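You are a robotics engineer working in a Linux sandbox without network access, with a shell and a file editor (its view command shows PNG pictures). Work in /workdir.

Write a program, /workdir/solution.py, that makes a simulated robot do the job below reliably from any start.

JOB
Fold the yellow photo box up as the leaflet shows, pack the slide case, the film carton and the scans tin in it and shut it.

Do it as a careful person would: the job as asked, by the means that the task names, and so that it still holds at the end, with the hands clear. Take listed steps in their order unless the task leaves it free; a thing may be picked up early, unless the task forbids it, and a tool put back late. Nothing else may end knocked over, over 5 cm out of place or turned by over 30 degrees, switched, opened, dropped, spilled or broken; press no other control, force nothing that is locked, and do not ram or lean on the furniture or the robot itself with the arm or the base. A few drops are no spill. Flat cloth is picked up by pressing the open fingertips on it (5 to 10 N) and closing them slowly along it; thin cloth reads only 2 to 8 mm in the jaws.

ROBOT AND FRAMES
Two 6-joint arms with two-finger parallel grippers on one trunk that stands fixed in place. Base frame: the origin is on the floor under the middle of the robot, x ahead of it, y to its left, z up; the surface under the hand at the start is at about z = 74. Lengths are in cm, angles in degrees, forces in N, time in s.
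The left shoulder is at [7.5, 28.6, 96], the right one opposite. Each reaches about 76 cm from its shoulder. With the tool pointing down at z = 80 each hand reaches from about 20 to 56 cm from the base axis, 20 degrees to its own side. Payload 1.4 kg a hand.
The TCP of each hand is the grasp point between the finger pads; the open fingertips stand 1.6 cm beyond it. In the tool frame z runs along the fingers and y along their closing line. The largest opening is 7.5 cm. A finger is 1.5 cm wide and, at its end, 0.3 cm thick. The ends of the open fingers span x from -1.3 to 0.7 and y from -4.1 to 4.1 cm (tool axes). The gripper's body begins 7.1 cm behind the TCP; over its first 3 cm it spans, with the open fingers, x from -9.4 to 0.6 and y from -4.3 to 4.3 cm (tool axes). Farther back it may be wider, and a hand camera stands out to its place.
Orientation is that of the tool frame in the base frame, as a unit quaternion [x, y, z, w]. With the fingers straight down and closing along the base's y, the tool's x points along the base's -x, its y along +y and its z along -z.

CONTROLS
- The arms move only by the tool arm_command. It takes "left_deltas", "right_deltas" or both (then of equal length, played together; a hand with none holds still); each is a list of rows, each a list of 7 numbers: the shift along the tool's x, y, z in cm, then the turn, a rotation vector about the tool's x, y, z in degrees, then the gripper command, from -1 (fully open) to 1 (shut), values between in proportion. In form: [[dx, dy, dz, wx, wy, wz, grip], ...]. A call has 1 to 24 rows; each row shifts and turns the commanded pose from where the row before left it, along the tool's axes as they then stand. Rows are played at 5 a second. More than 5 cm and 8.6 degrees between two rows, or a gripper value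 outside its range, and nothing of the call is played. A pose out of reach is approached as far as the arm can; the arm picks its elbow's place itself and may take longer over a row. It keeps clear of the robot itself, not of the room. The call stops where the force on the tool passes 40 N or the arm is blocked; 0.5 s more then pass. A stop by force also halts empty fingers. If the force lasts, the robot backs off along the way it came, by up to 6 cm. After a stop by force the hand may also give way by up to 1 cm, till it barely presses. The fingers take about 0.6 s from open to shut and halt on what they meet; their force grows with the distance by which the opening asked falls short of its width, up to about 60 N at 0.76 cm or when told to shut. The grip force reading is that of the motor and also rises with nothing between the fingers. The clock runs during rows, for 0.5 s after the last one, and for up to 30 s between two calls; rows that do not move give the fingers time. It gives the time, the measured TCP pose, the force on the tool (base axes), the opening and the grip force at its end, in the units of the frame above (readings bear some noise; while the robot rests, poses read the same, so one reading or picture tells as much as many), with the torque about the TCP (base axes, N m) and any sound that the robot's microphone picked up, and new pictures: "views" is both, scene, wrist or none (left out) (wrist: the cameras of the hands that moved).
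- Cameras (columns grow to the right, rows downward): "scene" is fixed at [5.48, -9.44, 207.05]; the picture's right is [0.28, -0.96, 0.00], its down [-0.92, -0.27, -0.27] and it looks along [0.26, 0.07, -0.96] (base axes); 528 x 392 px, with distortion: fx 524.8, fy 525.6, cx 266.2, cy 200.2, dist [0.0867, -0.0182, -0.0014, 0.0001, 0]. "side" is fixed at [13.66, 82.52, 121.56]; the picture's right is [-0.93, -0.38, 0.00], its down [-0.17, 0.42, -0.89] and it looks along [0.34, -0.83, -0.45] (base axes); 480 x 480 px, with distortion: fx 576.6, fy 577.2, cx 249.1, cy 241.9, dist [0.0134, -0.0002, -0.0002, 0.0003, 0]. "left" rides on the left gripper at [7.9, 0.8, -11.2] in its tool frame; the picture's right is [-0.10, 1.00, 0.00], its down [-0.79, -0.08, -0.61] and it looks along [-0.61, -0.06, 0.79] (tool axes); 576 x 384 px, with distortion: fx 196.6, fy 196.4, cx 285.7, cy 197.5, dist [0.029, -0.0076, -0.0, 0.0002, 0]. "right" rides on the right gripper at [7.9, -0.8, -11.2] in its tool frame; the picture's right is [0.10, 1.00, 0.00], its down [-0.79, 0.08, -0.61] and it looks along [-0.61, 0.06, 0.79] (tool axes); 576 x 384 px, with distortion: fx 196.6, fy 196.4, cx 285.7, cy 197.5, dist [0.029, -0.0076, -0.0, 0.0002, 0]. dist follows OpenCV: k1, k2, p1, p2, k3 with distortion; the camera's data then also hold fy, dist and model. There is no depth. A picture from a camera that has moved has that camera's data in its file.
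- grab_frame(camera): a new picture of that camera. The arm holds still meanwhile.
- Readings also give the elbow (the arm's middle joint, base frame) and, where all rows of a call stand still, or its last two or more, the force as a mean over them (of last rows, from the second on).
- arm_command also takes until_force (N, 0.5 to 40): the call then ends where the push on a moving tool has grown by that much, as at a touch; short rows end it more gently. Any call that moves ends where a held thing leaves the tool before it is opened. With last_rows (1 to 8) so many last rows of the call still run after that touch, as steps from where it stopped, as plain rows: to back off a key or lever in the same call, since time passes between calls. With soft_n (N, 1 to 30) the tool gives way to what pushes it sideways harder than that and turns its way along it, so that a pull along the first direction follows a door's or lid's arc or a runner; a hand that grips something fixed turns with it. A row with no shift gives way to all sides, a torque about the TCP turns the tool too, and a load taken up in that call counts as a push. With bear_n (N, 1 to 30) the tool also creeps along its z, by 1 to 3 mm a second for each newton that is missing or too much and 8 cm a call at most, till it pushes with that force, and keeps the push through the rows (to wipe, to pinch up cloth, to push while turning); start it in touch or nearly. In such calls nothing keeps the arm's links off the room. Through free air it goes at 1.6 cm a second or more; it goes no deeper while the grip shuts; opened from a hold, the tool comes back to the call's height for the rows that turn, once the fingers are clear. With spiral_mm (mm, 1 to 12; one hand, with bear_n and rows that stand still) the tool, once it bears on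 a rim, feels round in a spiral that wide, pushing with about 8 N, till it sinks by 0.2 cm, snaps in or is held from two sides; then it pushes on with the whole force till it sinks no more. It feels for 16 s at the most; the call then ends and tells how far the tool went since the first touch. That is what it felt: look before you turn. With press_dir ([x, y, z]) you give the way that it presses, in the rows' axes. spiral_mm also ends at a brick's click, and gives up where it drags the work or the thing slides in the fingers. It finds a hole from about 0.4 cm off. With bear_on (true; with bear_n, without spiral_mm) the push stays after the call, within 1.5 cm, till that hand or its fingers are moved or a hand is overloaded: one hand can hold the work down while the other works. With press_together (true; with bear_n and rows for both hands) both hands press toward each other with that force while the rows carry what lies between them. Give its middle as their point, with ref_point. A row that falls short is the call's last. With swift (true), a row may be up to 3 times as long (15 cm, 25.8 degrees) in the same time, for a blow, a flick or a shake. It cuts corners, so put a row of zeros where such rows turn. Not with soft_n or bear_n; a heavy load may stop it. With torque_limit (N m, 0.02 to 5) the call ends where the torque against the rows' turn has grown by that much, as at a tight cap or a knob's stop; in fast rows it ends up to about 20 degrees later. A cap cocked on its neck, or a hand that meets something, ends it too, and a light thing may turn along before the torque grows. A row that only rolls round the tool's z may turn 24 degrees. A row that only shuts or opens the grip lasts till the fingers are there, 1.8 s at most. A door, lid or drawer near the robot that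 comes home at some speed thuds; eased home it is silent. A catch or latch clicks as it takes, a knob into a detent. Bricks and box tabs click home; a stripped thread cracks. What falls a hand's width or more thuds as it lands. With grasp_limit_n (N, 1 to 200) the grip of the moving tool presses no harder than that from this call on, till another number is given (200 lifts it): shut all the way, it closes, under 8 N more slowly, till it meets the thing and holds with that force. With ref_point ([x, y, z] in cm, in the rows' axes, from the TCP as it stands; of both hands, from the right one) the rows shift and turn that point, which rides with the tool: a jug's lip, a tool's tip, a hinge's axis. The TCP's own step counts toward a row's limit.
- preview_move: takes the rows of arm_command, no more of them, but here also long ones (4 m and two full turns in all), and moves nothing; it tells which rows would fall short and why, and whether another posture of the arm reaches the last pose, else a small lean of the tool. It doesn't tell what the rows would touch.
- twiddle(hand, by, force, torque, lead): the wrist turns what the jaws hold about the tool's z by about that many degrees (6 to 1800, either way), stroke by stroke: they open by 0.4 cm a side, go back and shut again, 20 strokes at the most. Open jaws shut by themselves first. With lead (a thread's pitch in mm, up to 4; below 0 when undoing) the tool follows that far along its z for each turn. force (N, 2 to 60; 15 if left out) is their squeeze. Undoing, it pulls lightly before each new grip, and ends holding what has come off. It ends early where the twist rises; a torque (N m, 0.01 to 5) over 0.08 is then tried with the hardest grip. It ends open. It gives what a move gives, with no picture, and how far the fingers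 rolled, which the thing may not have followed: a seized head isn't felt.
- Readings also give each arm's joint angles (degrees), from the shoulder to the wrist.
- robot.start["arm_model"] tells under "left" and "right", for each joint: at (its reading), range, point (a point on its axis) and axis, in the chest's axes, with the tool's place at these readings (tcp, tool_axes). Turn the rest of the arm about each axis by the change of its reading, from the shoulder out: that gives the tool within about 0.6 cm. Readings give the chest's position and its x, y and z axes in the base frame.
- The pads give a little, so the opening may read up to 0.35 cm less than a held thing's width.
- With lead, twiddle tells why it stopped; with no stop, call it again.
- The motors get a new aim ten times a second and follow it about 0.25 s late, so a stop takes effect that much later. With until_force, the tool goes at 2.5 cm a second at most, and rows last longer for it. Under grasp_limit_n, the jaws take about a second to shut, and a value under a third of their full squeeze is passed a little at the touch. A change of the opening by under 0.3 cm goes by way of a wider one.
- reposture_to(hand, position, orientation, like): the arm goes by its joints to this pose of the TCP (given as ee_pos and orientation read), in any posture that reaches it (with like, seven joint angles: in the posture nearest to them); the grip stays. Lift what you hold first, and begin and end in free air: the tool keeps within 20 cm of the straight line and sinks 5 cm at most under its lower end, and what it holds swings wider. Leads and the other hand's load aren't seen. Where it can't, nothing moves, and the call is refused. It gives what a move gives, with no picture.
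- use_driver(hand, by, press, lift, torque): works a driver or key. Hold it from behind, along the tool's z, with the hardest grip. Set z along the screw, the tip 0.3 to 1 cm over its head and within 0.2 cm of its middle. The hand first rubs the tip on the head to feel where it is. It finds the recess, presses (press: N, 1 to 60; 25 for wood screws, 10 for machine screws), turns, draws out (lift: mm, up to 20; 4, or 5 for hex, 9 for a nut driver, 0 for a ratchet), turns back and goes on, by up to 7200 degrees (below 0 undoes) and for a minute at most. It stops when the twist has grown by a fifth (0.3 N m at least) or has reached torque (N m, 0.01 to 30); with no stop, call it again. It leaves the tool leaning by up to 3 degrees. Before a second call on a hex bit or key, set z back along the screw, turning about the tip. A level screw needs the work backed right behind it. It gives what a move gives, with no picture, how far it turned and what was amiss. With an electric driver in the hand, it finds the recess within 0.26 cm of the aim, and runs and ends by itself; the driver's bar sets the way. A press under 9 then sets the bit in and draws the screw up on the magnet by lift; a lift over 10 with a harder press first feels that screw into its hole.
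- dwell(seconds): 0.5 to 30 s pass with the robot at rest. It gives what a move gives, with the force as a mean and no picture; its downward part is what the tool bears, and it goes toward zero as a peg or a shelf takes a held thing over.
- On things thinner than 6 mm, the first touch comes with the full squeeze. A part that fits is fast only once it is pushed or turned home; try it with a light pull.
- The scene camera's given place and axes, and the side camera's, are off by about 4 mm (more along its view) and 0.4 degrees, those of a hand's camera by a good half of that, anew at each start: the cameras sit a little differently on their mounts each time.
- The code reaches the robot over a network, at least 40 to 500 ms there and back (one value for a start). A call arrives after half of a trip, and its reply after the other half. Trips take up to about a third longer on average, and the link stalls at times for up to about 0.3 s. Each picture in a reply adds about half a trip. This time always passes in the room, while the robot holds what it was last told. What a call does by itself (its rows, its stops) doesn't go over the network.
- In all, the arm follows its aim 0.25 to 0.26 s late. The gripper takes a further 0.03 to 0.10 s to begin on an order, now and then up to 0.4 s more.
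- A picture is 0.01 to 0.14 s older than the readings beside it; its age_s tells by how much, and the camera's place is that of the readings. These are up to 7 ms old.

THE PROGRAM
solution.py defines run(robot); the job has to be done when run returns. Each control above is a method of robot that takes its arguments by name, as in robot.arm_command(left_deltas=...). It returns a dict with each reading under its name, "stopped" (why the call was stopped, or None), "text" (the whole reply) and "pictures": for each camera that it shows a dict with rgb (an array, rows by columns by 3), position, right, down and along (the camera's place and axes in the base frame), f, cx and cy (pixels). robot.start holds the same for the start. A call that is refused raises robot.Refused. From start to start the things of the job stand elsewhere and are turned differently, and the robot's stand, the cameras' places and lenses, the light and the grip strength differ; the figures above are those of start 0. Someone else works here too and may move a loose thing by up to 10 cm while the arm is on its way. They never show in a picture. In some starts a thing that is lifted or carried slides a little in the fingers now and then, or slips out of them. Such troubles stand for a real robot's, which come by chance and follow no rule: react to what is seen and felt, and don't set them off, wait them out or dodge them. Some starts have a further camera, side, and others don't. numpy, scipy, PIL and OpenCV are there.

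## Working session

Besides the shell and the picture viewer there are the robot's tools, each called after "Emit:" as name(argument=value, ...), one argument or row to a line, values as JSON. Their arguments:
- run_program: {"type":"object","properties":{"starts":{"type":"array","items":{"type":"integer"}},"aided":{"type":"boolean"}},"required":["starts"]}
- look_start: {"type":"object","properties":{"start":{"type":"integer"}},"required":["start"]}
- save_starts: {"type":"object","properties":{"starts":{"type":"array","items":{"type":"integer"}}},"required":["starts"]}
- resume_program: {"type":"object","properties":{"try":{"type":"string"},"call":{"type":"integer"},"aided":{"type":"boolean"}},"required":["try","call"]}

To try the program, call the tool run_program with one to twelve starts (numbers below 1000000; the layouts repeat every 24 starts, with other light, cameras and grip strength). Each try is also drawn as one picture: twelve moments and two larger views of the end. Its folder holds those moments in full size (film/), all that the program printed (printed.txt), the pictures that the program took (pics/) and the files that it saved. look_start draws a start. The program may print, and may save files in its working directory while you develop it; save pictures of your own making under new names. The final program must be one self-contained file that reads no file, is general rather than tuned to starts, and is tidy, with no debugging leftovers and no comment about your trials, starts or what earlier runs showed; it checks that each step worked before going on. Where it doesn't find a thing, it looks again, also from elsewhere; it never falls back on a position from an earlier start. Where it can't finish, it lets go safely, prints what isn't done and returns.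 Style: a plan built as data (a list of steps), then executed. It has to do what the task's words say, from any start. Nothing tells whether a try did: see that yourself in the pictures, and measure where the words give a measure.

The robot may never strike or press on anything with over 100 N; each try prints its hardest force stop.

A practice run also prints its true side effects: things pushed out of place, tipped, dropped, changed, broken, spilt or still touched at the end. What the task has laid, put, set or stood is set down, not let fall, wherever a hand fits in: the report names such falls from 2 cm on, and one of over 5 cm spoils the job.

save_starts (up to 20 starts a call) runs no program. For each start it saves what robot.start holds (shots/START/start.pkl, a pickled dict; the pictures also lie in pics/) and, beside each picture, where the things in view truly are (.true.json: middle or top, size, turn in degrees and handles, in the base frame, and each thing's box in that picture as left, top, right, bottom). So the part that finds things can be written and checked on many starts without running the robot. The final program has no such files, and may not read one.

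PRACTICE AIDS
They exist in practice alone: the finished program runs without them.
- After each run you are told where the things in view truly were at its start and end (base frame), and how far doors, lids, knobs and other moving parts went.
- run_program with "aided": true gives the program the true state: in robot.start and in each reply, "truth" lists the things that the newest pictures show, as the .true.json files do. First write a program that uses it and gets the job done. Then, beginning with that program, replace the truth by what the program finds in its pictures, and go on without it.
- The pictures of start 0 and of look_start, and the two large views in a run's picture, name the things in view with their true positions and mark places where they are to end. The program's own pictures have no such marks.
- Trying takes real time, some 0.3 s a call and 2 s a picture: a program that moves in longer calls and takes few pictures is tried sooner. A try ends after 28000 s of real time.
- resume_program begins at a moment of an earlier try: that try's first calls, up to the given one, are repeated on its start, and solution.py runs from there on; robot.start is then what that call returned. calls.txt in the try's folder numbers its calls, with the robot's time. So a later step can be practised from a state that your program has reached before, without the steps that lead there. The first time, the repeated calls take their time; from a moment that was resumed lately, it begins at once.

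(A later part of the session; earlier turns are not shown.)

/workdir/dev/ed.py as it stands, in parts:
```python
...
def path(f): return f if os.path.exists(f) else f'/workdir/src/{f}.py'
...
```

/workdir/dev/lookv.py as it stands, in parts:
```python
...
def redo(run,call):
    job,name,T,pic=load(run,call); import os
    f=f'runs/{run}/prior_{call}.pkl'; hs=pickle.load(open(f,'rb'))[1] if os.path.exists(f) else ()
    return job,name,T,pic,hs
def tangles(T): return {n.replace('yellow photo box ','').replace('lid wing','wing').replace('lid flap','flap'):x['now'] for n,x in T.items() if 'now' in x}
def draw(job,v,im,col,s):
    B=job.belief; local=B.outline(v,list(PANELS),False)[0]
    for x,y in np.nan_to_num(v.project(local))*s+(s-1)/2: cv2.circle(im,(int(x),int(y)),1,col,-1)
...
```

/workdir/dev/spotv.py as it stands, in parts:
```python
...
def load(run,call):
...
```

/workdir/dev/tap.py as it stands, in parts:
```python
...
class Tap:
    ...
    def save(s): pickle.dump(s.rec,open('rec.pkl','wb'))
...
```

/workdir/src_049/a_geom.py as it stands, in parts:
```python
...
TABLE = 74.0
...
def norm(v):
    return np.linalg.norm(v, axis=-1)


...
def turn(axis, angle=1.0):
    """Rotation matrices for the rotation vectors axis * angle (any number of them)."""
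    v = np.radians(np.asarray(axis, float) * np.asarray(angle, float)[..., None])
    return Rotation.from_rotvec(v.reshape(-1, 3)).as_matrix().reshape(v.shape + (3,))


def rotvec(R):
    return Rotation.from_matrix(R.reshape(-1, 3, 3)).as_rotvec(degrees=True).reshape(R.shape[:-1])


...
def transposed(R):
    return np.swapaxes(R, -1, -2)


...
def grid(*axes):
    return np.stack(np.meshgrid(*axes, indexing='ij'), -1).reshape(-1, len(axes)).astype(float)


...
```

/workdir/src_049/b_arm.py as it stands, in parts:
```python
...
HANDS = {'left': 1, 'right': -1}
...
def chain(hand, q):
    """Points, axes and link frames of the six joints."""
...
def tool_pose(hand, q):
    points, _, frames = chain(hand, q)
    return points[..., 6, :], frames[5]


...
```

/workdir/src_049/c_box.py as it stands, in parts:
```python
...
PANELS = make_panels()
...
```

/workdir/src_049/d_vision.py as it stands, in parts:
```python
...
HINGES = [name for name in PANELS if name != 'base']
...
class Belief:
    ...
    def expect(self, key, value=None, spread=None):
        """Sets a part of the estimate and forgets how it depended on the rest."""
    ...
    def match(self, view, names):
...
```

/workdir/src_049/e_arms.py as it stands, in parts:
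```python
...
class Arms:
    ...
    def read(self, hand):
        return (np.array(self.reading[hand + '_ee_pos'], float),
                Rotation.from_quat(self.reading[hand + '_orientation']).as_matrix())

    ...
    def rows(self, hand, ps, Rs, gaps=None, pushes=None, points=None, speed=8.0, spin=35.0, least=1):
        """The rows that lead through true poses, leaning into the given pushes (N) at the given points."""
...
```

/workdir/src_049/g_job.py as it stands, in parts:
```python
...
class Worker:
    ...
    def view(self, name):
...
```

```bash
cd /workdir && cat > /tmp/g.py <<'EOF'
import pickle
exec(''.join(open('src/'+f).read() for f in ('a_geom.py','b_arm.py')))
import matplotlib; matplotlib.use('Agg'); import matplotlib.pyplot as plt
EOF
python3 /tmp/g.py 2>&1 | tail -1
cat > /tmp/g.py <<'EOF'
import pickle
exec(''.join(open('src/'+f).read() for f in ('a_geom.py','b_arm.py')))
np.set_printoptions(suppress=True,precision=1,linewidth=200)
D=pickle.load(open('/tmp/ce1.pkl','rb'))+pickle.load(open('/tmp/ce2.pkl','rb'))
for key in (('049_start43','right'),('049_start42','right'),('049_start42','left'),('049_start57','right')):
  print(key); rows=[]
  for d in D:
    if (d['run'],d['hand'])==key and d['sd'][3:].max()<0.9:
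        P,ax,F=chain(d['hand'],d['q']); w=rotvec(d['true'][1]@d['read'][1].T)
        c=np.linalg.solve(ax[3:].T,w)
        com=P[6]+F[5]@[-3.5,0,-11]
        tq=[np.cross(com-P[j],-Z)@ax[j] for j in (3,4,5)]
        rows.append((tq[0],d['call'],d['q'].round(),c,np.array(tq)))
  for r in sorted(rows,key=lambda r:r[0]): print('  ',r[1],r[2],'err',r[3],'lever',r[4])
EOF
python3 /tmp/g.py
```

```text
ModuleNotFoundError: No module named 'matplotlib'
('049_start43', 'right')
   507 [40. 31. 91. 63. 91. 36.] err [-5.  -0.1  5.4] lever [-1.8  0.4  0.1]
   292 [43. 40. 82. 62. 91. 35.] err [-4.8 -1.5  4.8] lever [-1.7  0.4  0.1]
   491 [40. 31. 91. 62. 91. 37.] err [-5.4 -0.2  5.8] lever [-1.6  0.4  0. ]
   228 [  8.  37. 107.  38.  51.   0.] err [-4.9 -1.8  4.5] lever [-1.4  3.5 -0.6]
   243 [ 62.  40.  84.  59.  94. -36.] err [-4.4 -1.7  4.6] lever [-1.2 -1.   0. ]
   275 [ 15.  24. 116.  37.  58.   9.] err [-4.8 -1.2  4.7] lever [-0.4  3.1 -0.5]
   420 [ 54.  48.  70.  61.  86. -44.] err [-5.5 -0.5  5.2] lever [-0.3 -0.3 -0. ]
   233 [ 20.  28. 100.  48.  63.  13.] err [-5.  -1.5  4.9] lever [-0.   2.7 -0.4]
   470 [ 14.  29. 112.  36.  52.  79.] err [-6.2 -1.1  6. ] lever [ 0.4  4.1 -0.2]
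   472 [ 14.  29. 112.  36.  52.  79.] err [-5.6 -1.2  5.7] lever [ 0.4  4.1 -0.2]
   474 [ 14.  29. 112.  36.  52.  79.] err [-5.6 -1.2  5.7] lever [ 0.4  4.1 -0.2]
   437 [ 50.  62.  42.  70. 103.  40.] err [-4.4 -1.9  4.9] lever [ 0.7 -0.7  0.1]
   249 [ 36.  67.  34.  72.  67. -58.] err [-8.  -1.9  4.9] lever [ 1.   1.4 -0.1]
   430 [ 49.  63.  38.  72. 103.  40.] err [-5.  -1.7  4.7] lever [ 1.  -0.7  0.1]
   446 [ 41.  45.  75.  50.  72. -56.] err [-4.1 -1.7  5.2] lever [ 1.6  1.  -0. ]
   451 [ 41.  45.  76.  49.  73. -55.] err [-4.2 -1.9  5.2] lever [ 1.8  1.  -0. ]
('049_start42', 'right')
   119 [  3.  26. 114.  38.  89. -26.] err [ 3.3  1.6 -1.7] lever [-0.3 -0.3  0. ]
   478 [36. 27. 95. 54. 88. 38.] err [ 3.1  3.4 -1.2] lever [ 0.1  0.8 -0.1]
   262 [39. 35. 89. 52. 88. 41.] err [ 3.7  2.3 -1.4] lever [ 0.2  0.8 -0.1]
   217 [ 58.  35.  90.  49.  91. -30.] err [ 3.4  2.1 -2. ] lever [ 0.5 -0.6  0.1]
   369 [ 18.  40.  87.  49.  50. 104.] err [ 4.3  1.8 -1. ] lever [1.  4.3 0.1]
   237 [ 10.  20. 121.  29.  55.  12.] err [ 3.8  2.1 -1.1] lever [ 1.2  3.3 -0.5]
   440 [ 42.  51.  63.  58.  82. -50.] err [ 4.5  0.8 -2.1] lever [1.2 0.1 0. ]
   407 [ 51.  42.  79.  50.  83. -41.] err [ 2.3  2.9 -1.4] lever [1.4 0.1 0. ]
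   397 [  0.  16. 120.  34.  84. -28.] err [ 3.2  3.4 -1.9] lever [ 1.4  0.1 -0. ]
   435 [ 43.  51.  63.  57.  82. -49.] err [ 4.3  1.  -1.7] lever [1.4 0.1 0. ]
   459 [ 10.  27. 112.  32.  49.  79.] err [ 3.6  2.1 -1.7] lever [ 1.5  4.3 -0.2]
   461 [ 10.  27. 112.  32.  49.  79.] err [ 4.   2.1 -1.8] lever [ 1.5  4.3 -0.2]
   463 [ 10.  27. 112.  32.  49.  79.] err [ 4.   2.  -1.8] lever [ 1.5  4.3 -0.2]
   201 [  2.  28. 122.  13.  49.  12.] err [ 4.3  1.  -2.1] lever [ 2.5  3.7 -0.6]
   424 [47. 54. 55. 56. 99. 43.] err [ 3.6  1.8 -1.9] lever [ 2.7 -0.3 -0.1]
   417 [ 47.  54.  53.  58. 100.  44.] err [ 3.7  1.8 -1.7] lever [ 2.8 -0.3 -0.1]
   222 [ 31.  57.  52.  56.  65. -54.] err [-1.1  1.8 -0.5] lever [ 2.9  1.7 -0. ]
   207 [ 15.  18. 113.  27.  63.  22.] err [ 3.4  1.1 -1.5] lever [ 3.7  2.7 -0.5]
('049_start42', 'left')
   450 [-24.  36.  94.  78.  67.  53.] err [-1.4  1.2  6.6] lever [-6.4  2.5  0.2]
   390 [ 50.  36.  81.  74.  98. -40.] err [0.5 2.7 6.9] lever [-3.3 -1.3 -0. ]
   376 [ -11.    8.  136.   42.   51. -103.] err [-0.3 -0.2  4.7] lever [-1.3  2.8  0. ]
   10 [ 10.  56.  57.  70.  86. -49.] err [-0.2  0.7  5.7] lever [-1.3 -0.3 -0.1]
   292 [-10.  21. 139.  23.  72.  73.] err [-0.3  0.7  6.4] lever [-0.9  2.6 -0. ]
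   140 [ 37.  27. 105.  46.  92. -24.] err [0.4 0.5 6.1] lever [-0.5 -0.5  0. ]
   265 [-12.   6. 143.  31.  71.  73.] err [-0.1  0.6  5.7] lever [-0.3  2.7 -0.1]
   145 [ 53.  31. 100.  47.  91. -43.] err [0.9 1.4 6.3] lever [-0.2 -0.7  0. ]
   158 [ 25.  22. 113.  40.  92.  80.] err [-0.1  1.   6.1] lever [ 0.9  0.7 -0.1]
   153 [ 25.   8. 131.  36.  91.  80.] err [0.1 0.8 5.9] lever [ 1.   0.8 -0.1]
   87 [ 34.  29. 116.  26.  86. -23.] err [ 1.  -0.6  6. ] lever [ 1.2 -0.   0. ]
   50 [ 39.  19. 118.  34.  90. -22.] err [0.2 1.5 5.2] lever [ 1.2 -0.3  0.1]
   97 [ 40.  56.  70.  44. 123.  66.] err [0.3 1.7 5.8] lever [ 1.9 -2.4  0. ]
   104 [ 40.  53.  76.  40. 123.  66.] err [0.7 1.5 6.3] lever [ 2.  -2.4  0. ]
   346 [ -9.  13. 127.  23.  84. -11.] err [-0.   0.   6.1] lever [ 3.   0.4 -0. ]
   358 [ -9.  20. 131.  11.  87. -13.] err [0.4 0.3 5.9] lever [3.1 0.1 0. ]
   352 [-10.  20. 131.  11.  87. -14.] err [-0.   0.2  6.2] lever [3.2 0.1 0. ]
   365 [ -4.  20. 132.  10.  89.  -9.] err [0.4 0.5 5.9] lever [ 3.2 -0.   0. ]
('049_start57', 'right')
   267 [39. 36. 90. 59. 90. 36.] err [-4.1 -0.6  3. ] lever [-2.   0.5  0. ]
   190 [  1.  34. 114.  34.  50.   1.] err [-4.9 -0.9  3.1] lever [-1.3  3.7 -0.6]
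   206 [ 58.  37.  88.  57.  93. -34.] err [-4.1 -0.4  3.2] lever [-1.2 -0.8  0. ]
   241 [  8.  21. 120.  37.  57.   6.] err [-5.1 -0.7  3. ] lever [-0.7  3.2 -0.5]
   226 [  7.  17. 126.  34.  57.   8.] err [-5.6 -0.7  3.6] lever [-0.5  3.2 -0.5]
   196 [ 14.  24. 106.  46.  62.  14.] err [-4.9 -0.5  3.4] lever [-0.1  2.9 -0.4]
   212 [ 33.  70.  27.  81.  73. -57.] err [-9.4 -0.8  3.1] lever [ 0.1  0.9 -0.1]
   134 [ 28.  30. 117.  22.  99.  23.] err [-3.8 -0.8  3.7] lever [ 1.8 -0.5  0.1]
   122 [ 28.  29. 117.  22.  99.  23.] err [-3.6 -0.7  4. ] lever [ 1.8 -0.5  0.1]
   128 [ 28.  30. 117.  22.  99.  23.] err [-3.4 -0.7  4.1] lever [ 1.8 -0.5  0.1]
   116 [ 27.  21. 116.  30.  95.  25.] err [-3.7 -0.7  3.8] lever [ 2.1 -0.1 -0. ]
   46 [ 48.  41. 101.  10.  73. -29.] err [-4.3 -0.2  3.2] lever [5.4 1.1 0. ]
   37 [ 51.  39. 105.   8.  74. -27.] err [-4.7 -0.3  3.1] lever [5.4 1.  0. ]
   30 [ 52.  39. 106.   6.  75. -26.] err [-3.9 -0.6  2.9] lever [5.6 0.9 0. ]
   22 [ 52.  38. 107.   6.  76. -25.] err [-4.  -0.8  2.5] lever [5.6 0.9 0. ]
   16 [ 53.  38. 108.   5.  76. -25.] err [-3.8 -0.5  3. ] lever [5.6 0.9 0. ]
```

```bash
cd /workdir && cat > /tmp/g.py <<'EOF'
import sys; sys.path.insert(0,'dev')
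from lookv import *
ims=[]
for run,call in (('049_start57',212),('049_start42',222),('049_start43',249),('049_start41',207)):
    job,name,T,pic,hs=redo(run,int(call)); B=job.belief; s=1.3; im=cv2.resize(pic['rgb'],None,fx=s,fy=s)
    v=job.view(name); print({k:round(a) for k,a in tangles(T).items()})
    for n,a in tangles(T).items():
        if n in HINGES: B.expect(n,a,0.5)
    draw(job,v,im,(0,0,255),s)
    B.expect('box',B['box'],0.01)
    best=None
    x0,c0=B.x.copy(),B.cov.copy()
    for sh in grid([-2,0,2],[-2,0,2],[0]):
        B.x,B.cov=x0.copy(),c0.copy()
        B.expect((name,'play'),[*sh,0,0,0],[1.5]*3+[3]*3)
        sc=B.match(v,list(PANELS))
        if sc:
            g=sum(a for a,b in B.seen.values())
            if best is None or g>best[0]: best=g,sc,B.x.copy()
    B.x=best[2]; draw(job,v,im,(255,0,0),s); ims.append(im); print(best[:2],B[name,'play'])
Image.fromarray(np.vstack([np.hstack(ims[:2]),np.hstack(ims[2:])])).save('/tmp/m.png')
EOF
python3 /tmp/g.py
```

```text
{'left side': 82, 'left front ear': 97, 'left back ear': 95, 'front wall': 46, 'wall top': 1, 'inner wall': 25, 'back wall': 0, 'left wing': 0, 'right side': 67, 'right front ear': 94, 'lid': 0, 'flap': 0, 'right wing': 0, 'right back ear': 88}
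(293, np.float64(0.9475982532751092)) [ 1.6  1.2  2.7  3.  -4.2  0.1]
{'left side': 89, 'left back ear': 96, 'back wall': 0, 'left front ear': 97, 'left wing': 0, 'lid': 0, 'front wall': 47, 'wall top': 1, 'right side': 68, 'right back ear': 87, 'inner wall': 22, 'flap': 0, 'right wing': 0, 'right front ear': 96}
(351, np.float64(0.9133574007220217)) [ 0.1 -0.3  0.1 -0.5  0.5 -0.1]
{'front wall': 47, 'right front ear': 95, 'right side': 68, 'wall top': 1, 'inner wall': 22, 'back wall': 0, 'right back ear': 89, 'left front ear': 97, 'left side': 83, 'left back ear': 94, 'lid': 0, 'left wing': 0, 'flap': 0, 'right wing': 0}
(317, np.float64(0.9230769230769231)) [ 1.   0.4  1.7  1.8 -2.2 -0.2]
{'left side': 80, 'front wall': 49, 'left front ear': 98, 'wall top': 1, 'inner wall': 23, 'back wall': 0, 'left back ear': 95, 'right side': 66, 'right front ear': 95, 'right back ear': 89, 'lid': 0, 'flap': 0, 'left wing': 0, 'right wing': 0}
(311, np.float64(0.9700854700854701)) [ 0.  -0.1  0.2  0.2  0.4 -0.2]
```

View /tmp/m.png

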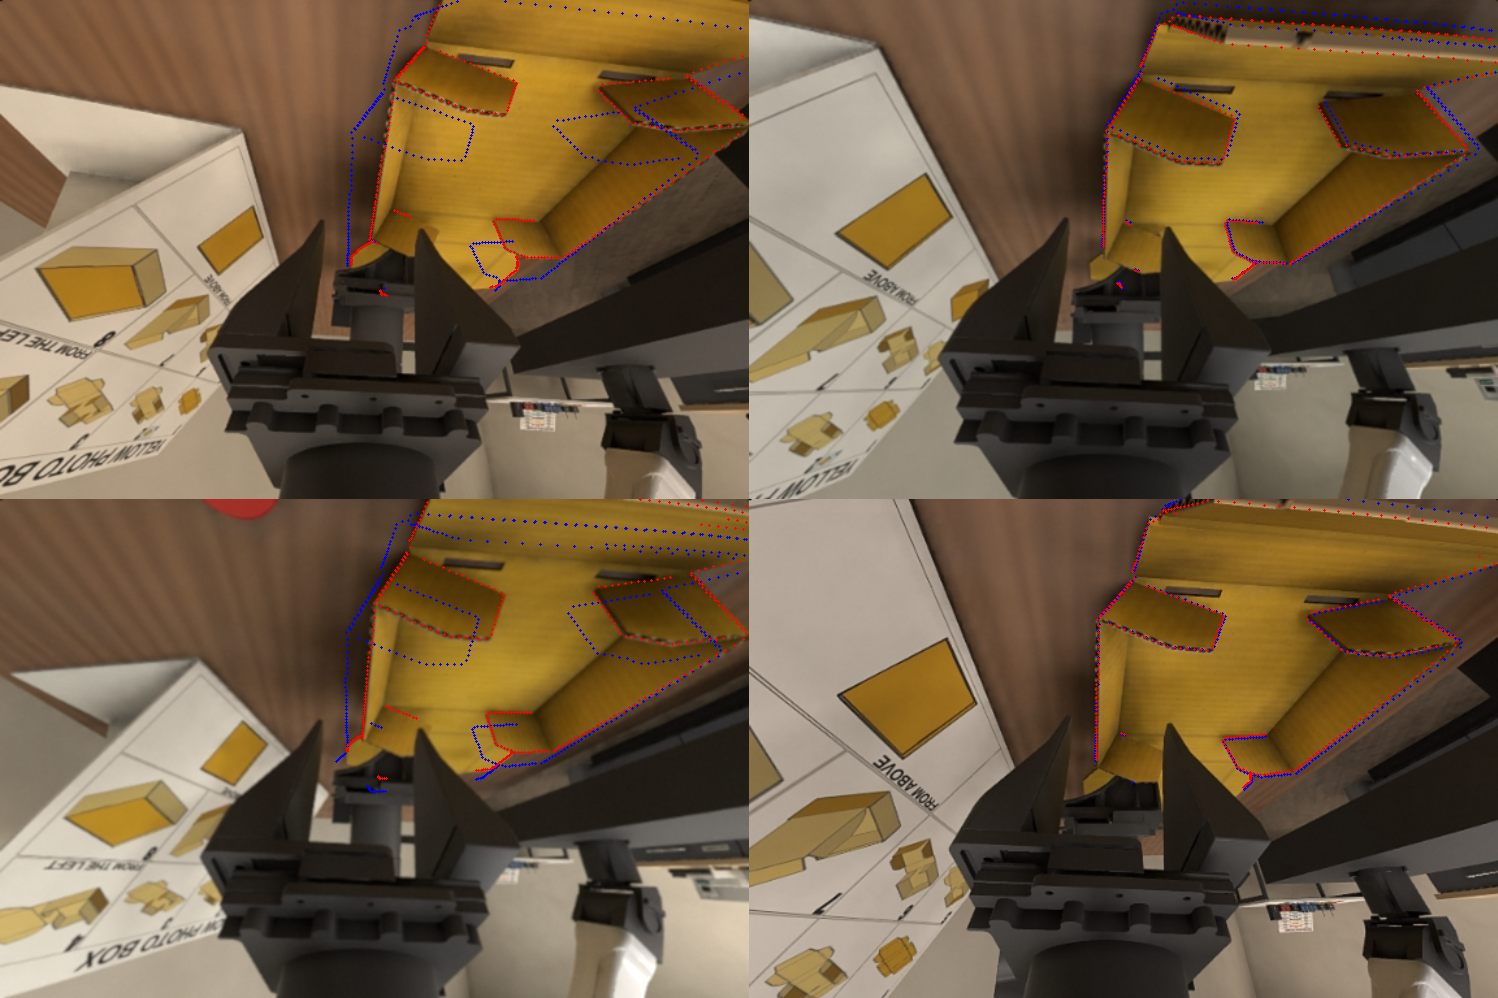

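```bash
cd /workdir && cat > /tmp/g.py <<'EOF'
import pickle,glob
exec(''.join(open('src/'+f).read() for f in ('a_geom.py','b_arm.py')))
np.set_printoptions(suppress=True,precision=2,linewidth=200)
def cam(rec,i):
    (n,k),rep=rec[i]; h=k['camera']; p=rep['pictures'][h]; s=rec[0][1]
    R0=Rotation.from_quat(s[h+'_orientation']).as_matrix(); m=R0.T@(np.array(s['pictures'][h]['position'])-s[h+'_ee_pos'])
    j=max(j for j in range(i) if 'left_ee_pos' in rec[j][1]); r=rec[j][1]
    return np.array(p['position'])-(r[h+'_ee_pos']+Rotation.from_quat(r[h+'_orientation']).as_matrix()@m),p['age_s'],r[h+'_joint angles']
for run,i in (('049_start57',212),('049_start43',249),('049_start41',207),('049_start42',222)):
    rec=pickle.load(open(f'runs/{run}/rec.pkl','rb')); print(run,i,*cam(rec,i))
    for j in range(i-3,i+3):
        (n,k),r=rec[j]
        if 'left_ee_pos' in r: print('   ',j,n,r['time_s'],r['right_ee_pos'],r['right_joint angles'],r['right_elbow'],r['right_contact_force'],r['right_wrist_torque'],k.get('position'))
for run in sorted(glob.glob('runs/04[89]*')):
    rec=pickle.load(open(f'{run}/rec.pkl','rb'))
    for i,((n,k),r) in enumerate(rec):
        if n=='grab_frame' and k['camera']!='scene' and i>3:
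            c=cam(rec,i)
            if norm(c[0])>0.3: print(run,i,*c)
EOF
python3 /tmp/g.py
```

```text
049_start57 212 [ 0.14  0.15 -0.04] 0.049 [33.4, 68.1, 0.0, 30.5, 78.9, 73.5, -56.9]
    209 reposture_to 433.6 [25.15, -43.34, 96.99] [-28.9, -0.8, 0.0, 107.7, 72.6, 90.9, -29.4] [7.4, -30.79, 122.41] [2.3, -0.9, 0.9] [-0.04, -0.01, 0.02] [25.000000000000004, -43.0, 97.0]
    210 reposture_to 435.5 [47.13, -1.48, 83.69] [33.3, 67.8, 0.0, 31.0, 79.1, 73.5, -56.4] [28.11, -15.51, 106.01] [0.5, 0.5, 0.8] [-0.08, 0.02, -0.02] [47.380393270926405, -1.168065798696418, 83.78989191064609]
    211 arm_command 436.8 [47.31, -1.34, 83.68] [33.4, 68.1, 0.0, 30.5, 78.9, 73.5, -56.9] [28.09, -15.4, 105.9] [4.5, 3.3, -1.1] [-0.06, 0.04, -0.03] None
    213 arm_command 439.5 [44.22, -3.29, 83.9] [32.9, 52.6, 0.0, 59.6, 64.9, 72.2, -54.6] [25.29, -17.5, 111.98] [-2.8, -2.0, 0.6] [0.0, 0.0, -0.04] None
    214 arm_command 441.4 [43.7, -3.47, 83.15] [33.8, 51.1, 0.0, 64.0, 61.9, 74.0, -55.9] [24.71, -17.49, 112.61] [0.4, 0.3, -1.5] [0.05, -0.01, 0.01] None
049_start43 249 [-0.23  0.11  0.05] 0.041 [35.8, 68.1, 0.0, 32.5, 73.2, 67.4, -58.8]
    246 reposture_to 496.3 [29.94, 2.63, 88.48] [59.4, 40.3, 0.0, 72.4, 68.0, 94.3, -39.1] [15.7, -13.59, 116.09] [0.6, 0.9, -1.0] [0.01, 0.01, 0.02] [29.600000000000023, 2.150000000000027, 88.86999999999999]
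    247 reposture_to 497.5 [46.49, 2.47, 82.84] [35.9, 67.9, 0.0, 33.0, 73.1, 68.9, -57.8] [27.41, -14.5, 105.9] [0.8, 0.1, 0.5] [-0.05, 0.01, -0.03] [46.534471530653086, 3.0718471265166682, 83.05339104567365]
    248 arm_command 498.7 [46.46, 2.83, 82.95] [35.8, 68.1, 0.0, 32.5, 73.2, 67.4, -58.8] [27.49, -14.5, 105.9] [4.1, 3.0, 0.2] [-0.04, 0.06, -0.04] None
    250 arm_command 500.7 [46.39, 2.77, 82.82] [35.8, 68.1, 0.0, 32.8, 73.2, 67.4, -58.8] [27.49, -14.5, 105.9] [4.2, 3.2, 0.1] [-0.04, 0.06, -0.02] None
    251 reposture_to 502.0 [46.38, 2.8, 82.82] [35.9, 68.1, 0.0, 32.8, 73.1, 67.3, -58.8] [27.49, -14.5, 105.9] [4.4, 2.2, -0.7] [-0.09, 0.07, -0.05] [25.000000000000004, 43.0, 97.0]
049_start41 207 [0.01 0.26 0.03] 0.045 [34.8, 66.0, 0.0, 34.0, 73.3, 74.7, -51.7]
    204 reposture_to 456.9 [25.17, -43.35, 96.99] [-29.0, -0.7, 0.0, 107.6, 72.6, 90.7, -29.5] [7.47, -30.8, 122.42] [1.6, -0.9, 0.4] [0.02, 0.01, -0.02] [25.000000000000004, -43.0, 97.0]
    205 reposture_to 458.8 [47.68, 0.13, 84.01] [34.7, 65.8, 0.0, 34.1, 73.3, 74.7, -51.4] [27.51, -15.21, 106.78] [-4.6, -2.8, -0.8] [0.0, -0.05, -0.02] [47.522258550789196, 0.059408043669680666, 83.695973869742]
    206 arm_command 460.3 [47.62, 0.18, 83.88] [34.8, 66.0, 0.0, 34.0, 73.3, 74.7, -51.7] [27.49, -15.1, 106.68] [-3.4, -2.9, 0.3] [-0.02, -0.03, -0.06] None
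    208 arm_command 463.9 [43.92, 0.03, 79.41] [37.4, 56.0, 0.0, 63.5, 53.2, 75.8, -49.1] [25.0, -15.51, 110.81] [3.8, 2.2, -0.7] [-0.03, 0.02, 0.04] None
    209 arm_command 465.8 [45.84, -0.01, 83.31] [35.9, 59.1, 0.0, 48.6, 65.8, 75.0, -51.6] [26.0, -15.51, 109.6] [-0.2, 0.3, -2.3] [-0.04, -0.05, 0.06] None
049_start42 222 [ 0.05 -0.2  -0.04] 0.039 [31.5, 56.8, 0.0, 52.1, 55.5, 64.6, -53.4]
    219 arm_command 458.7 [30.77, 2.39, 83.88] [56.3, 38.0, 0.0, 85.8, 50.3, 91.0, -32.6] [16.1, -14.78, 116.8] [0.2, -0.2, -1.8] [0.06, 0.0, -0.02] None
    220 reposture_to 460.1 [49.37, 0.81, 84.16] [31.6, 56.7, 0.0, 52.7, 54.9, 66.1, -52.4] [26.5, -17.41, 110.51] [-4.3, -2.5, 0.5] [-0.03, -0.05, -0.02] [49.04067554622735, 1.2333500606598808, 84.27454891385517]
    221 arm_command 461.4 [49.23, 1.14, 84.46] [31.5, 56.8, 0.0, 52.1, 55.5, 64.6, -53.4] [26.5, -17.41, 110.51] [-6.4, -3.0, -0.4] [0.0, -0.01, -0.01] None
    223 arm_command 464.8 [45.3, 1.44, 79.97] [34.0, 50.8, 0.0, 74.1, 38.6, 64.6, -50.8] [24.61, -17.41, 112.7] [3.8, 2.1, -1.3] [0.0, -0.01, 0.02] None
    224 arm_command 466.6 [47.24, 1.46, 83.96] [32.8, 52.5, 0.0, 61.3, 50.5, 64.1, -52.8] [25.31, -17.61, 112.1] [0.3, 0.3, -1.6] [-0.01, -0.03, 0.05] None
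runs/048_start29 196 [0.06 0.26 0.16] 0.028 [23.0, 47.0, 0.0, 73.8, 58.5, 73.2, 94.9]
runs/048_start29 220 [ 0.32 -0.06 -0.  ] 0.041 [60.6, 35.2, 0.0, 88.9, 46.3, 93.9, -32.3]
runs/048_start29 413 [ 0.31  0.06 -0.23] 0.029 [52.7, 58.7, 0.0, 49.0, 64.5, 98.4, -103.1]
runs/048_start29 418 [0.36 0.1  0.04] 0.038 [52.9, 58.5, 0.0, 49.3, 63.8, 98.6, -103.2]
runs/048_start32 506 [-0.08 -0.27 -0.18] 0.023 [41.0, 72.8, 0.0, 21.1, 69.8, 86.2, -7.4]
runs/048_start36 58 [-0.16  0.23  0.14] 0.035 [57.6, 34.3, 0.0, 102.2, 9.8, 78.4, -20.4]
runs/048_start36 65 [-0.09  0.25  0.15] 0.037 [60.2, 38.5, 0.0, 105.7, 2.7, 76.5, -16.1]
runs/048_start36 83 [-0.02  0.28  0.17] 0.046 [58.9, 37.9, 0.0, 107.4, 1.7, 75.6, -17.0]
runs/048_start36 91 [-0.02  0.27  0.17] 0.048 [58.4, 38.0, 0.0, 107.4, 2.0, 75.2, -17.8]
runs/048_start36 99 [-0.05  0.29  0.14] 0.05 [56.8, 38.9, 0.0, 105.6, 3.2, 74.4, -19.4]
runs/048_start36 108 [0.03 0.32 0.13] 0.044 [54.9, 40.7, 0.0, 102.0, 5.5, 73.3, -21.1]
runs/048_start36 178 [-0.13  0.31  0.02] 0.045 [35.2, 15.6, 0.0, 128.9, 36.7, 88.9, -45.3]
runs/048_start36 187 [-0.14  0.33  0.03] 0.031 [12.8, 17.3, 0.0, 127.4, 36.9, 89.2, -76.9]
runs/048_start36 244 [-0.16  0.27  0.07] 0.044 [64.9, 38.3, 0.0, 83.9, 48.3, 87.4, -24.1]
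runs/048_start36 426 [-0.17  0.3   0.04] 0.021 [8.2, 11.4, 0.0, 126.6, 42.9, 80.5, -80.5]
runs/048_start36 432 [-0.18  0.27  0.04] 0.042 [58.5, 49.5, 0.0, 65.9, 59.5, 83.5, -35.1]
runs/048_start36 437 [-0.15  0.3   0.07] 0.05 [57.8, 49.7, 0.0, 66.5, 59.3, 83.3, -37.6]
runs/048_start36 462 [-0.14  0.32  0.13] 0.043 [51.4, 62.8, 0.0, 41.0, 66.1, 76.7, -43.3]
runs/048_start36 469 [-0.17  0.28  0.08] 0.028 [51.5, 62.5, 0.0, 42.2, 65.3, 76.9, -43.0]
runs/048_start39 285 [-0.12 -0.32  0.02] 0.033 [40.5, 53.1, 0.0, 61.5, 65.3, 92.0, -63.0]
runs/048_start39 441 [-0.09 -0.29  0.02] 0.032 [41.9, 50.4, 0.0, 66.0, 64.7, 91.0, -64.3]
runs/048_start39 491 [-0.19 -0.25  0.02] 0.041 [49.5, 58.0, 0.0, 50.4, 67.7, 86.1, -39.6]
runs/048_start39 519 [-0.23 -0.34 -0.1 ] 0.037 [39.1, 60.6, 0.0, 44.7, 66.7, 79.0, -48.1]
runs/049_start34 64 [-0.02  0.32 -0.03] 0.04 [30.6, 42.0, 0.0, 84.3, 53.1, 87.9, -71.3]
runs/049_start34 228 [-0.04  0.31 -0.04] 0.028 [54.6, 26.4, 0.0, 105.2, 45.3, 90.6, -40.1]
runs/049_start34 234 [-0.04  0.3   0.  ] 0.02 [29.5, 56.1, 0.0, 53.6, 64.9, 70.6, -63.6]
runs/049_start34 243 [-0.03  0.33 -0.03] 0.025 [54.4, 35.5, 0.0, 92.2, 52.6, 86.6, -40.0]
runs/049_start34 422 [-0.    0.31 -0.  ] 0.042 [53.7, 46.9, 0.0, 70.6, 55.9, 82.6, -41.1]
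runs/049_start34 429 [-0.04  0.33  0.01] 0.033 [53.6, 46.9, 0.0, 71.3, 55.6, 82.7, -42.3]
runs/049_start35 344 [-0.3  -0.12  0.01] 0.128 [40.4, 51.0, 0.0, 64.4, 63.2, 90.8, -71.0]
runs/049_start35 511 [-0.28 -0.11 -0.09] 0.137 [53.5, 46.7, 0.0, 69.7, 58.0, 85.3, -38.4]
runs/049_start41 94 [0.09 0.32 0.08] 0.02 [54.5, 28.8, 0.0, 119.5, 10.0, 76.5, -30.0]
runs/049_start41 100 [0.08 0.29 0.08] 0.026 [52.9, 30.7, 0.0, 116.6, 11.5, 76.0, -31.1]
runs/049_start41 435 [0.04 0.28 0.18] 0.03 [52.8, 44.9, 0.0, 74.2, 56.0, 85.9, -41.4]
runs/049_start43 83 [-0.28  0.12 -0.05] 0.024 [48.4, 19.3, 0.0, 120.8, 43.5, 91.4, -58.0]
runs/049_start43 89 [-0.28  0.13 -0.03] 0.034 [53.7, 34.6, 0.0, 97.3, 51.1, 91.7, -53.5]
runs/049_start43 98 [-0.28  0.14  0.01] 0.037 [22.2, 3.4, 0.0, 141.1, 39.3, 92.1, -71.8]
runs/049_start43 415 [-0.26  0.17  0.02] 0.021 [53.8, 47.7, 0.0, 69.7, 61.3, 86.0, -44.5]
runs/049_start43 446 [-0.26  0.14  0.05] 0.028 [40.6, 45.4, 0.0, 74.8, 50.6, 72.1, -56.0]
runs/049_start43 451 [-0.29  0.08  0.06] 0.027 [40.9, 45.0, 0.0, 75.8, 49.1, 72.4, -55.2]
runs/049_start44 56 [-0.3  -0.08  0.04] 0.09 [1.4, 29.1, 0.0, 105.0, 46.0, 71.8, -91.6]
runs/049_start44 199 [-0.3  -0.07  0.04] 0.077 [33.1, 61.5, 0.0, 42.9, 67.6, 71.6, -55.8]
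runs/049_start47 191 [-0.32  0.01  0.01] 0.035 [62.2, 34.1, 0.0, 91.2, 43.7, 89.5, -25.3]
runs/049_start47 203 [-0.31 -0.05  0.06] 0.032 [36.0, 56.9, 0.0, 50.9, 62.1, 73.8, -49.1]
runs/049_start47 461 [-0.35 -0.09  0.06] 0.032 [57.8, 37.4, 0.0, 86.3, 41.5, 80.1, -34.1]
runs/049_start47 466 [-0.32 -0.1   0.06] 0.034 [58.3, 37.8, 0.0, 86.1, 41.8, 80.4, -33.6]
runs/049_start47 487 [-0.32 -0.04  0.01] 0.044 [15.4, -5.8, 0.0, 144.0, 38.7, 82.6, -74.5]
runs/049_start47 492 [-0.33 -0.06  0.03] 0.03 [51.0, 49.7, 0.0, 64.7, 58.1, 84.2, -40.7]
runs/049_start47 497 [-0.32 -0.09 -0.  ] 0.038 [50.9, 50.2, 0.0, 64.6, 58.1, 84.5, -41.6]
```

```bash
cd /workdir && cat > /tmp/g.py <<'EOF'
import pickle
exec(''.join(open('src/'+f).read() for f in ('a_geom.py','b_arm.py')))
np.set_printoptions(suppress=True,precision=1,linewidth=200)
D=pickle.load(open('/tmp/ce1.pkl','rb'))+pickle.load(open('/tmp/ce2.pkl','rb'))
for key in (('049_start43','right'),('049_start57','right'),('049_start35','left'),('049_start42','right')):
  print(key); rows=[]
  for d in D:
    if (d['run'],d['hand'])==key and d['sd'][3:].max()<0.8:
        P,ax,F=chain(d['hand'],d['q']); W=d['true'][1]@d['read'][1].T; w=rotvec(W)
        tcp=d['true'][0]+W@(P[6]-d['read'][0]); wr=d['true'][0]+W@(P[3]-d['read'][0])
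        Y0=turn(Z,HANDS[d['hand']]*d['q'][0])
        rows.append((d['q'][2],d['call'],d['q'].round(),tcp-P[6],Y0@(wr-P[3]),np.linalg.solve(ax[3:].T,w)))
  for r in sorted(rows,key=lambda r:r[0]): print('  ',r[1],r[2],'tcp',r[3],'wristpt(rad,tan,z)',r[4],'ang',r[5])
EOF
python3 /tmp/g.py
```

```text
('049_start43', 'right')
   249 [ 36.  67.  34.  72.  67. -58.] tcp [0.6 0.8 2.2] wristpt(rad,tan,z) [-1.9 -0.5  1.9] ang [-8.  -1.9  4.9]
   430 [ 49.  63.  38.  72. 103.  40.] tcp [-0.1  1.5  0.5] wristpt(rad,tan,z) [-1.5  0.1  0.4] ang [-5.  -1.7  4.7]
   437 [ 50.  62.  42.  70. 103.  40.] tcp [-0.4  1.1  0. ] wristpt(rad,tan,z) [-1.7  0.1 -0. ] ang [-4.4 -1.9  4.9]
   446 [ 41.  45.  75.  50.  72. -56.] tcp [-0.6  0.3  0.5] wristpt(rad,tan,z) [-1.5 -0.3  0.3] ang [-4.1 -1.7  5.2]
   451 [ 41.  45.  76.  49.  73. -55.] tcp [-0.6  0.4  0.5] wristpt(rad,tan,z) [-1.5 -0.3  0.3] ang [-4.2 -1.9  5.2]
   292 [43. 40. 82. 62. 91. 35.] tcp [-0.6  1.3  0. ] wristpt(rad,tan,z) [-1.8  0.5  0.3] ang [-4.8 -1.5  4.8]
   243 [ 62.  40.  84.  59.  94. -36.] tcp [-1.5  1.  -0.1] wristpt(rad,tan,z) [-1.5  0.9  0.3] ang [-4.4 -1.7  4.6]
   507 [40. 31. 91. 63. 91. 36.] tcp [-1.   1.6  0.4] wristpt(rad,tan,z) [-2.1  1.6  0.8] ang [-5.  -0.1  5.4]
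   491 [40. 31. 91. 62. 91. 37.] tcp [-1.   1.7  0.3] wristpt(rad,tan,z) [-2.2  1.6  0.7] ang [-5.4 -0.2  5.8]
   233 [ 20.  28. 100.  48.  63.  13.] tcp [-0.3  0.4  0.9] wristpt(rad,tan,z) [-1.8 -0.4  0.7] ang [-5.  -1.5  4.9]
   228 [  8.  37. 107.  38.  51.   0.] tcp [-0.1 -0.1  0.7] wristpt(rad,tan,z) [-1.5 -1.   0.5] ang [-4.9 -1.8  4.5]
   470 [ 14.  29. 112.  36.  52.  79.] tcp [-0.1  0.   1.1] wristpt(rad,tan,z) [-2.  -0.3  0.8] ang [-6.2 -1.1  6. ]
   474 [ 14.  29. 112.  36.  52.  79.] tcp [ 0.1 -0.   1.1] wristpt(rad,tan,z) [-1.6 -0.4  0.7] ang [-5.6 -1.2  5.7]
   472 [ 14.  29. 112.  36.  52.  79.] tcp [0.1 0.1 1.1] wristpt(rad,tan,z) [-1.6 -0.3  0.7] ang [-5.6 -1.2  5.7]
   275 [ 15.  24. 116.  37.  58.   9.] tcp [-0.4  0.3  1.1] wristpt(rad,tan,z) [-1.8 -0.3  1. ] ang [-4.8 -1.2  4.7]
('049_start57', 'right')
   212 [ 33.  70.  27.  81.  73. -57.] tcp [1.  1.1 2.8] wristpt(rad,tan,z) [-2.2  0.   2.7] ang [-9.4 -0.8  3.1]
   206 [ 58.  37.  88.  57.  93. -34.] tcp [-1.5  0.4 -0.1] wristpt(rad,tan,z) [-2.   1.1  0.2] ang [-4.1 -0.4  3.2]
   267 [39. 36. 90. 59. 90. 36.] tcp [-0.8  0.4  0.4] wristpt(rad,tan,z) [-2.2  0.4  0.7] ang [-4.1 -0.6  3. ]
   46 [ 48.  41. 101.  10.  73. -29.] tcp [-1.5 -0.2  0.3] wristpt(rad,tan,z) [-2.6  0.8 -0.3] ang [-4.3 -0.2  3.2]
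   37 [ 51.  39. 105.   8.  74. -27.] tcp [-1.6 -0.1  0.1] wristpt(rad,tan,z) [-2.8  0.8 -0.6] ang [-4.7 -0.3  3.1]
   196 [ 14.  24. 106.  46.  62.  14.] tcp [-0.6 -0.3  0.8] wristpt(rad,tan,z) [-2.3 -0.5  0.8] ang [-4.9 -0.5  3.4]
   30 [ 52.  39. 106.   6.  75. -26.] tcp [-1.5 -0.2  0.4] wristpt(rad,tan,z) [-2.4  0.6 -0.2] ang [-3.9 -0.6  2.9]
   22 [ 52.  38. 107.   6.  76. -25.] tcp [-1.4 -0.2  0.3] wristpt(rad,tan,z) [-2.4  0.6 -0.3] ang [-4.  -0.8  2.5]
   16 [ 53.  38. 108.   5.  76. -25.] tcp [-1.4 -0.   0.4] wristpt(rad,tan,z) [-2.1  0.7 -0.1] ang [-3.8 -0.5  3. ]
   190 [  1.  34. 114.  34.  50.   1.] tcp [-0.5 -0.8  0.6] wristpt(rad,tan,z) [-2.  -1.3  0.6] ang [-4.9 -0.9  3.1]
   116 [ 27.  21. 116.  30.  95.  25.] tcp [-0.8  0.7  0.9] wristpt(rad,tan,z) [-2.2  0.4  0.8] ang [-3.7 -0.7  3.8]
   128 [ 28.  30. 117.  22.  99.  23.] tcp [-0.9  0.5  0.8] wristpt(rad,tan,z) [-2.2  0.3  0.7] ang [-3.4 -0.7  4.1]
   134 [ 28.  30. 117.  22.  99.  23.] tcp [-0.8  0.4  0.7] wristpt(rad,tan,z) [-2.3  0.2  0.6] ang [-3.8 -0.8  3.7]
   122 [ 28.  29. 117.  22.  99.  23.] tcp [-0.9  0.5  0.7] wristpt(rad,tan,z) [-2.3  0.3  0.6] ang [-3.6 -0.7  4. ]
   241 [  8.  21. 120.  37.  57.   6.] tcp [-0.6 -0.5  0.7] wristpt(rad,tan,z) [-2.4 -0.8  0.7] ang [-5.1 -0.7  3. ]
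   226 [  7.  17. 126.  34.  57.   8.] tcp [-0.8 -0.5  0.6] wristpt(rad,tan,z) [-2.7 -0.8  0.7] ang [-5.6 -0.7  3.6]
('049_start35', 'left')
   17 [ 5. 69. 37. 74. 72. 92.] tcp [ 0.1  0.3 -0.4] wristpt(rad,tan,z) [ 1.5  0.5 -0.6] ang [ 4.  -0.5  1.4]
   246 [ 30.  58.  50.  65.  73. -65.] tcp [-0.4  1.3 -0.4] wristpt(rad,tan,z) [ 0.8  1.  -0.4] ang [3.5 0.  2.4]
   14 [ 20.  49.  70.  58.  89. -71.] tcp [-0.4  0.8 -0.3] wristpt(rad,tan,z) [ 0.7  0.7 -0.3] ang [ 2.9 -0.3  1.5]
   191 [ 48.  36.  91.  45.  96. -34.] tcp [-0.   1.9  0.1] wristpt(rad,tan,z) [0.3 1.8 0.1] ang [ 4.1 -1.1  1.4]
   161 [ 22.  26. 107.  39.  94.  90.] tcp [ 0.1  0.7 -0.4] wristpt(rad,tan,z) [ 1.1  0.9 -0.3] ang [ 3.2 -0.4  1.5]
   196 [ 57.  24. 111.  37.  96. -41.] tcp [ 0.2  1.9 -0.4] wristpt(rad,tan,z) [ 0.3  1.3 -0.4] ang [4.  0.3 2.5]
   156 [ 24.  13. 124.  35.  93.  92.] tcp [ 0.2  0.8 -0.2] wristpt(rad,tan,z) [ 1.2  1.1 -0.1] ang [ 3.4 -0.8  1.3]
   68 [ 37.  18. 126.   2.  72. -37.] tcp [-0.1  1.4 -0.9] wristpt(rad,tan,z) [ 0.7  0.9 -0.2] ang [3.9 0.6 1.6]
   94 [ 36.  24. 131.  -7.  67. -36.] tcp [-0.3  1.6 -0.8] wristpt(rad,tan,z) [ 0.5  1.2 -0.2] ang [ 4.  -0.2  1.5]
   87 [ 37.  24. 131.  -8.  69. -34.] tcp [-0.3  1.5 -0.9] wristpt(rad,tan,z) [ 0.4  1.1 -0.3] ang [3.5 0.3 1.7]
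   80 [ 39.  24. 131.  -9.  70. -32.] tcp [-0.2  1.6 -0.9] wristpt(rad,tan,z) [ 0.4  1.2 -0.3] ang [ 3.9 -0.1  1.3]
('049_start42', 'right')
   222 [ 31.  57.  52.  56.  65. -54.] tcp [-0.7 -1.7  0.5] wristpt(rad,tan,z) [-2.  -0.3  0.5] ang [-1.1  1.8 -0.5]
   417 [ 47.  54.  53.  58. 100.  44.] tcp [ 0.5 -0.8 -0.6] wristpt(rad,tan,z) [ 1.4 -0.  -0.5] ang [ 3.7  1.8 -1.7]
   424 [47. 54. 55. 56. 99. 43.] tcp [ 0.3 -0.7 -0.8] wristpt(rad,tan,z) [ 1.3  0.1 -0.6] ang [ 3.6  1.8 -1.9]
   407 [ 51.  42.  79.  50.  83. -41.] tcp [-0.  -1.1 -0.6] wristpt(rad,tan,z) [-0.   0.7 -0.6] ang [ 2.3  2.9 -1.4]
   262 [39. 35. 89. 52. 88. 41.] tcp [ 0.2 -0.7 -0.3] wristpt(rad,tan,z) [ 1.3  0.4 -0.3] ang [ 3.7  2.3 -1.4]
   217 [ 58.  35.  90.  49.  91. -30.] tcp [ 0.3 -1.  -0.2] wristpt(rad,tan,z) [ 0.6  0.3 -0.5] ang [ 3.4  2.1 -2. ]
   478 [36. 27. 95. 54. 88. 38.] tcp [-0.  -0.3  0. ] wristpt(rad,tan,z) [1.1 1.3 0. ] ang [ 3.1  3.4 -1.2]
   463 [ 10.  27. 112.  32.  49.  79.] tcp [ 0.4  0.1 -0.8] wristpt(rad,tan,z) [ 1.6  0.6 -0.2] ang [ 4.   2.  -1.8]
   461 [ 10.  27. 112.  32.  49.  79.] tcp [ 0.5  0.1 -0.8] wristpt(rad,tan,z) [ 1.6  0.6 -0.2] ang [ 4.   2.1 -1.8]
   459 [ 10.  27. 112.  32.  49.  79.] tcp [ 0.3  0.  -0.8] wristpt(rad,tan,z) [ 1.3  0.6 -0.2] ang [ 3.6  2.1 -1.7]
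   207 [ 15.  18. 113.  27.  63.  22.] tcp [ 0.1 -0.1 -0.7] wristpt(rad,tan,z) [ 1.2  0.4 -0.3] ang [ 3.4  1.1 -1.5]
   397 [  0.  16. 120.  34.  84. -28.] tcp [-0.1 -1.6  2.3] wristpt(rad,tan,z) [ 1.1 -0.   2.2] ang [ 3.2  3.4 -1.9]
   237 [ 10.  20. 121.  29.  55.  12.] tcp [-0.1  0.  -0. ] wristpt(rad,tan,z) [1.2 0.9 0.3] ang [ 3.8  2.1 -1.1]
   201 [  2.  28. 122.  13.  49.  12.] tcp [ 0.3  0.2 -0.6] wristpt(rad,tan,z) [ 1.6  0.6 -0.2] ang [ 4.3  1.  -2.1]
```

```bash
cd /workdir && cat > dev/errfit.py <<'EOF'
import pickle
exec(''.join(open('src/'+f).read() for f in ('a_geom.py','b_arm.py')))
from scipy.optimize import least_squares
np.set_printoptions(suppress=True,precision=2,linewidth=200)
D=pickle.load(open('/tmp/ce1.pkl','rb'))+pickle.load(open('/tmp/ce2.pkl','rb'))
D=[d for d in D if d['sd'][3:].max()<0.9 and d['q'][2]>36]
for d in D:
    P,ax,F=chain(d['hand'],d['q']); W=d['true'][1]@d['read'][1].T
    d['p'],d['R']=d['true'][0]+W@(P[6]-d['read'][0]),W@F[5]
def stand(p,R,s):
    L=turn(s[3:]); return (p-TABLE*Z)@L.T+TABLE*Z+s[:3],L@R
def A(h,q,x): return stand(*tool_pose(h,q+x[:6]),x[6:12])
def B(h,q,x):
    return stand(tool_pose(h,q+x[:6]*[1,1,1,0,0,0])[0],tool_pose(h,q+x[:6])[1],x[6:12])
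def C(h,q,x):
    p,R=B(h,q,x); return p+R@x[12:15],R
def E(h,q,x):
    p,R=tool_pose(h,q+x[:6]*[1,1,1,0,0,0]); return stand(p+R@x[12:15],R@turn(x[3:6]),x[6:12])
def F_(h,q,x):
    return stand(tool_pose(h,q+np.r_[x[:3],x[12:15]])[0],tool_pose(h,q+x[:6])[1],x[6:12])
def G(h,q,x):
    p,R=F_(h,q,x); return p+R@x[15:18],R
s0=[0.7,0.8,1.0,2.5,1.5,2.0,.3,.3,.3,.5,.5,.2]
for name,f,sig in (('A joints',A,s0),('B cart',B,s0),('C +tool',C,s0+[.3]*3),('E toolframe',E,s0+[.3]*3),('F sep',F_,s0+[1]*3),('G',G,s0+[1]*3+[.3]*3)):
    res=[];X_=[]
    for key in sorted({(d['run'],d['hand']) for d in D}):
        S=[d for d in D if (d['run'],d['hand'])==key]
        if len(S)<8: continue
        q=np.array([d['q'] for d in S]); pt=np.array([d['p'] for d in S]); Rt=np.array([d['R'] for d in S])
        def r(x):
            p,R=f(key[1],q,x); return np.c_[p-pt,np.degrees(Rotation.from_matrix(R@transposed(Rt)).as_rotvec())]
        fit=least_squares(lambda x:np.r_[(r(x)/([.25]*3+[.6]*3)).ravel(),x/sig],np.zeros(len(sig)),loss='soft_l1')
        res.append(r(fit.x)); X_.append(fit.x)
    res=np.vstack(res); X_=np.array(X_)
    print(name,len(res),'median |r|',np.median(abs(res),0),'90%',np.percentile(abs(res),90,0)); print('    mean',X_.mean(0)); print('    sd  ',X_.std(0))
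EOF
python3 dev/errfit.py
```

```text
A joints 391 median |r| [0.11 0.14 0.1  0.26 0.3  0.25] 90% [0.3  0.44 0.32 0.81 1.06 0.62]
    mean [-0.21  0.44  0.27 -0.2  -0.54  0.75  0.18 -0.07  0.01 -0.2  -0.57 -0.02]
    sd   [0.5  0.36 0.57 2.31 1.38 2.64 0.81 0.42 0.18 0.33 0.35 0.05]
B cart 391 median |r| [0.15 0.19 0.14 0.26 0.29 0.25] 90% [0.43 0.53 0.43 0.78 1.14 0.61]
    mean [-0.09  0.49  0.15 -0.19 -0.49  0.86  0.15 -0.06  0.05 -0.22 -0.52 -0.02]
    sd   [0.29 0.44 1.24 1.64 1.48 2.68 0.74 0.29 0.23 0.45 0.31 0.04]
C +tool 391 median |r| [0.1  0.11 0.13 0.26 0.3  0.24] 90% [0.26 0.39 0.41 0.8  1.11 0.62]
    mean [-0.13  0.5   0.2  -0.24 -0.41  0.8   0.18  0.02 -0.07 -0.16 -0.46 -0.03  0.02  0.06 -0.18]
    sd   [0.22 0.47 1.02 1.74 1.45 2.53 0.7  0.29 0.17 0.36 0.31 0.05 0.23 0.25 0.27]
E toolframe 391 median |r| [0.11 0.11 0.17 0.3  0.38 0.28] 90% [0.3  0.36 0.54 0.94 1.28 0.65]
    mean [-0.13  0.47  0.12  0.06 -0.06 -0.02  0.17 -0.03 -0.09 -0.25 -0.46 -0.04  0.05  0.09 -0.2 ]
    sd   [0.32 0.42 1.63 0.54 0.39 2.59 1.05 0.32 0.66 0.72 0.44 0.07 0.24 0.29 0.21]
F sep 391 median |r| [0.1  0.14 0.1  0.27 0.28 0.25] 90% [0.26 0.45 0.32 0.78 1.1  0.62]
    mean [-0.26  0.4   0.24 -0.15 -0.42  0.66  0.21 -0.04  0.03 -0.13 -0.47 -0.02  0.05 -0.62  0.97]
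    sd   [0.4  0.29 0.49 2.05 1.39 2.57 0.76 0.32 0.16 0.31 0.33 0.05 1.68 1.25 2.2 ]
G 391 median |r| [0.08 0.09 0.1  0.26 0.29 0.25] 90% [0.22 0.31 0.3  0.79 1.1  0.61]
    mean [-0.23  0.49  0.24 -0.26 -0.4   0.69  0.2   0.   -0.06 -0.13 -0.44 -0.02 -0.05 -0.4   0.06  0.02  0.07 -0.18]
    sd   [0.34 0.34 0.43 2.21 1.38 2.53 0.72 0.26 0.1  0.29 0.3  0.05 1.54 1.24 0.13 0.21 0.25 0.27]
```

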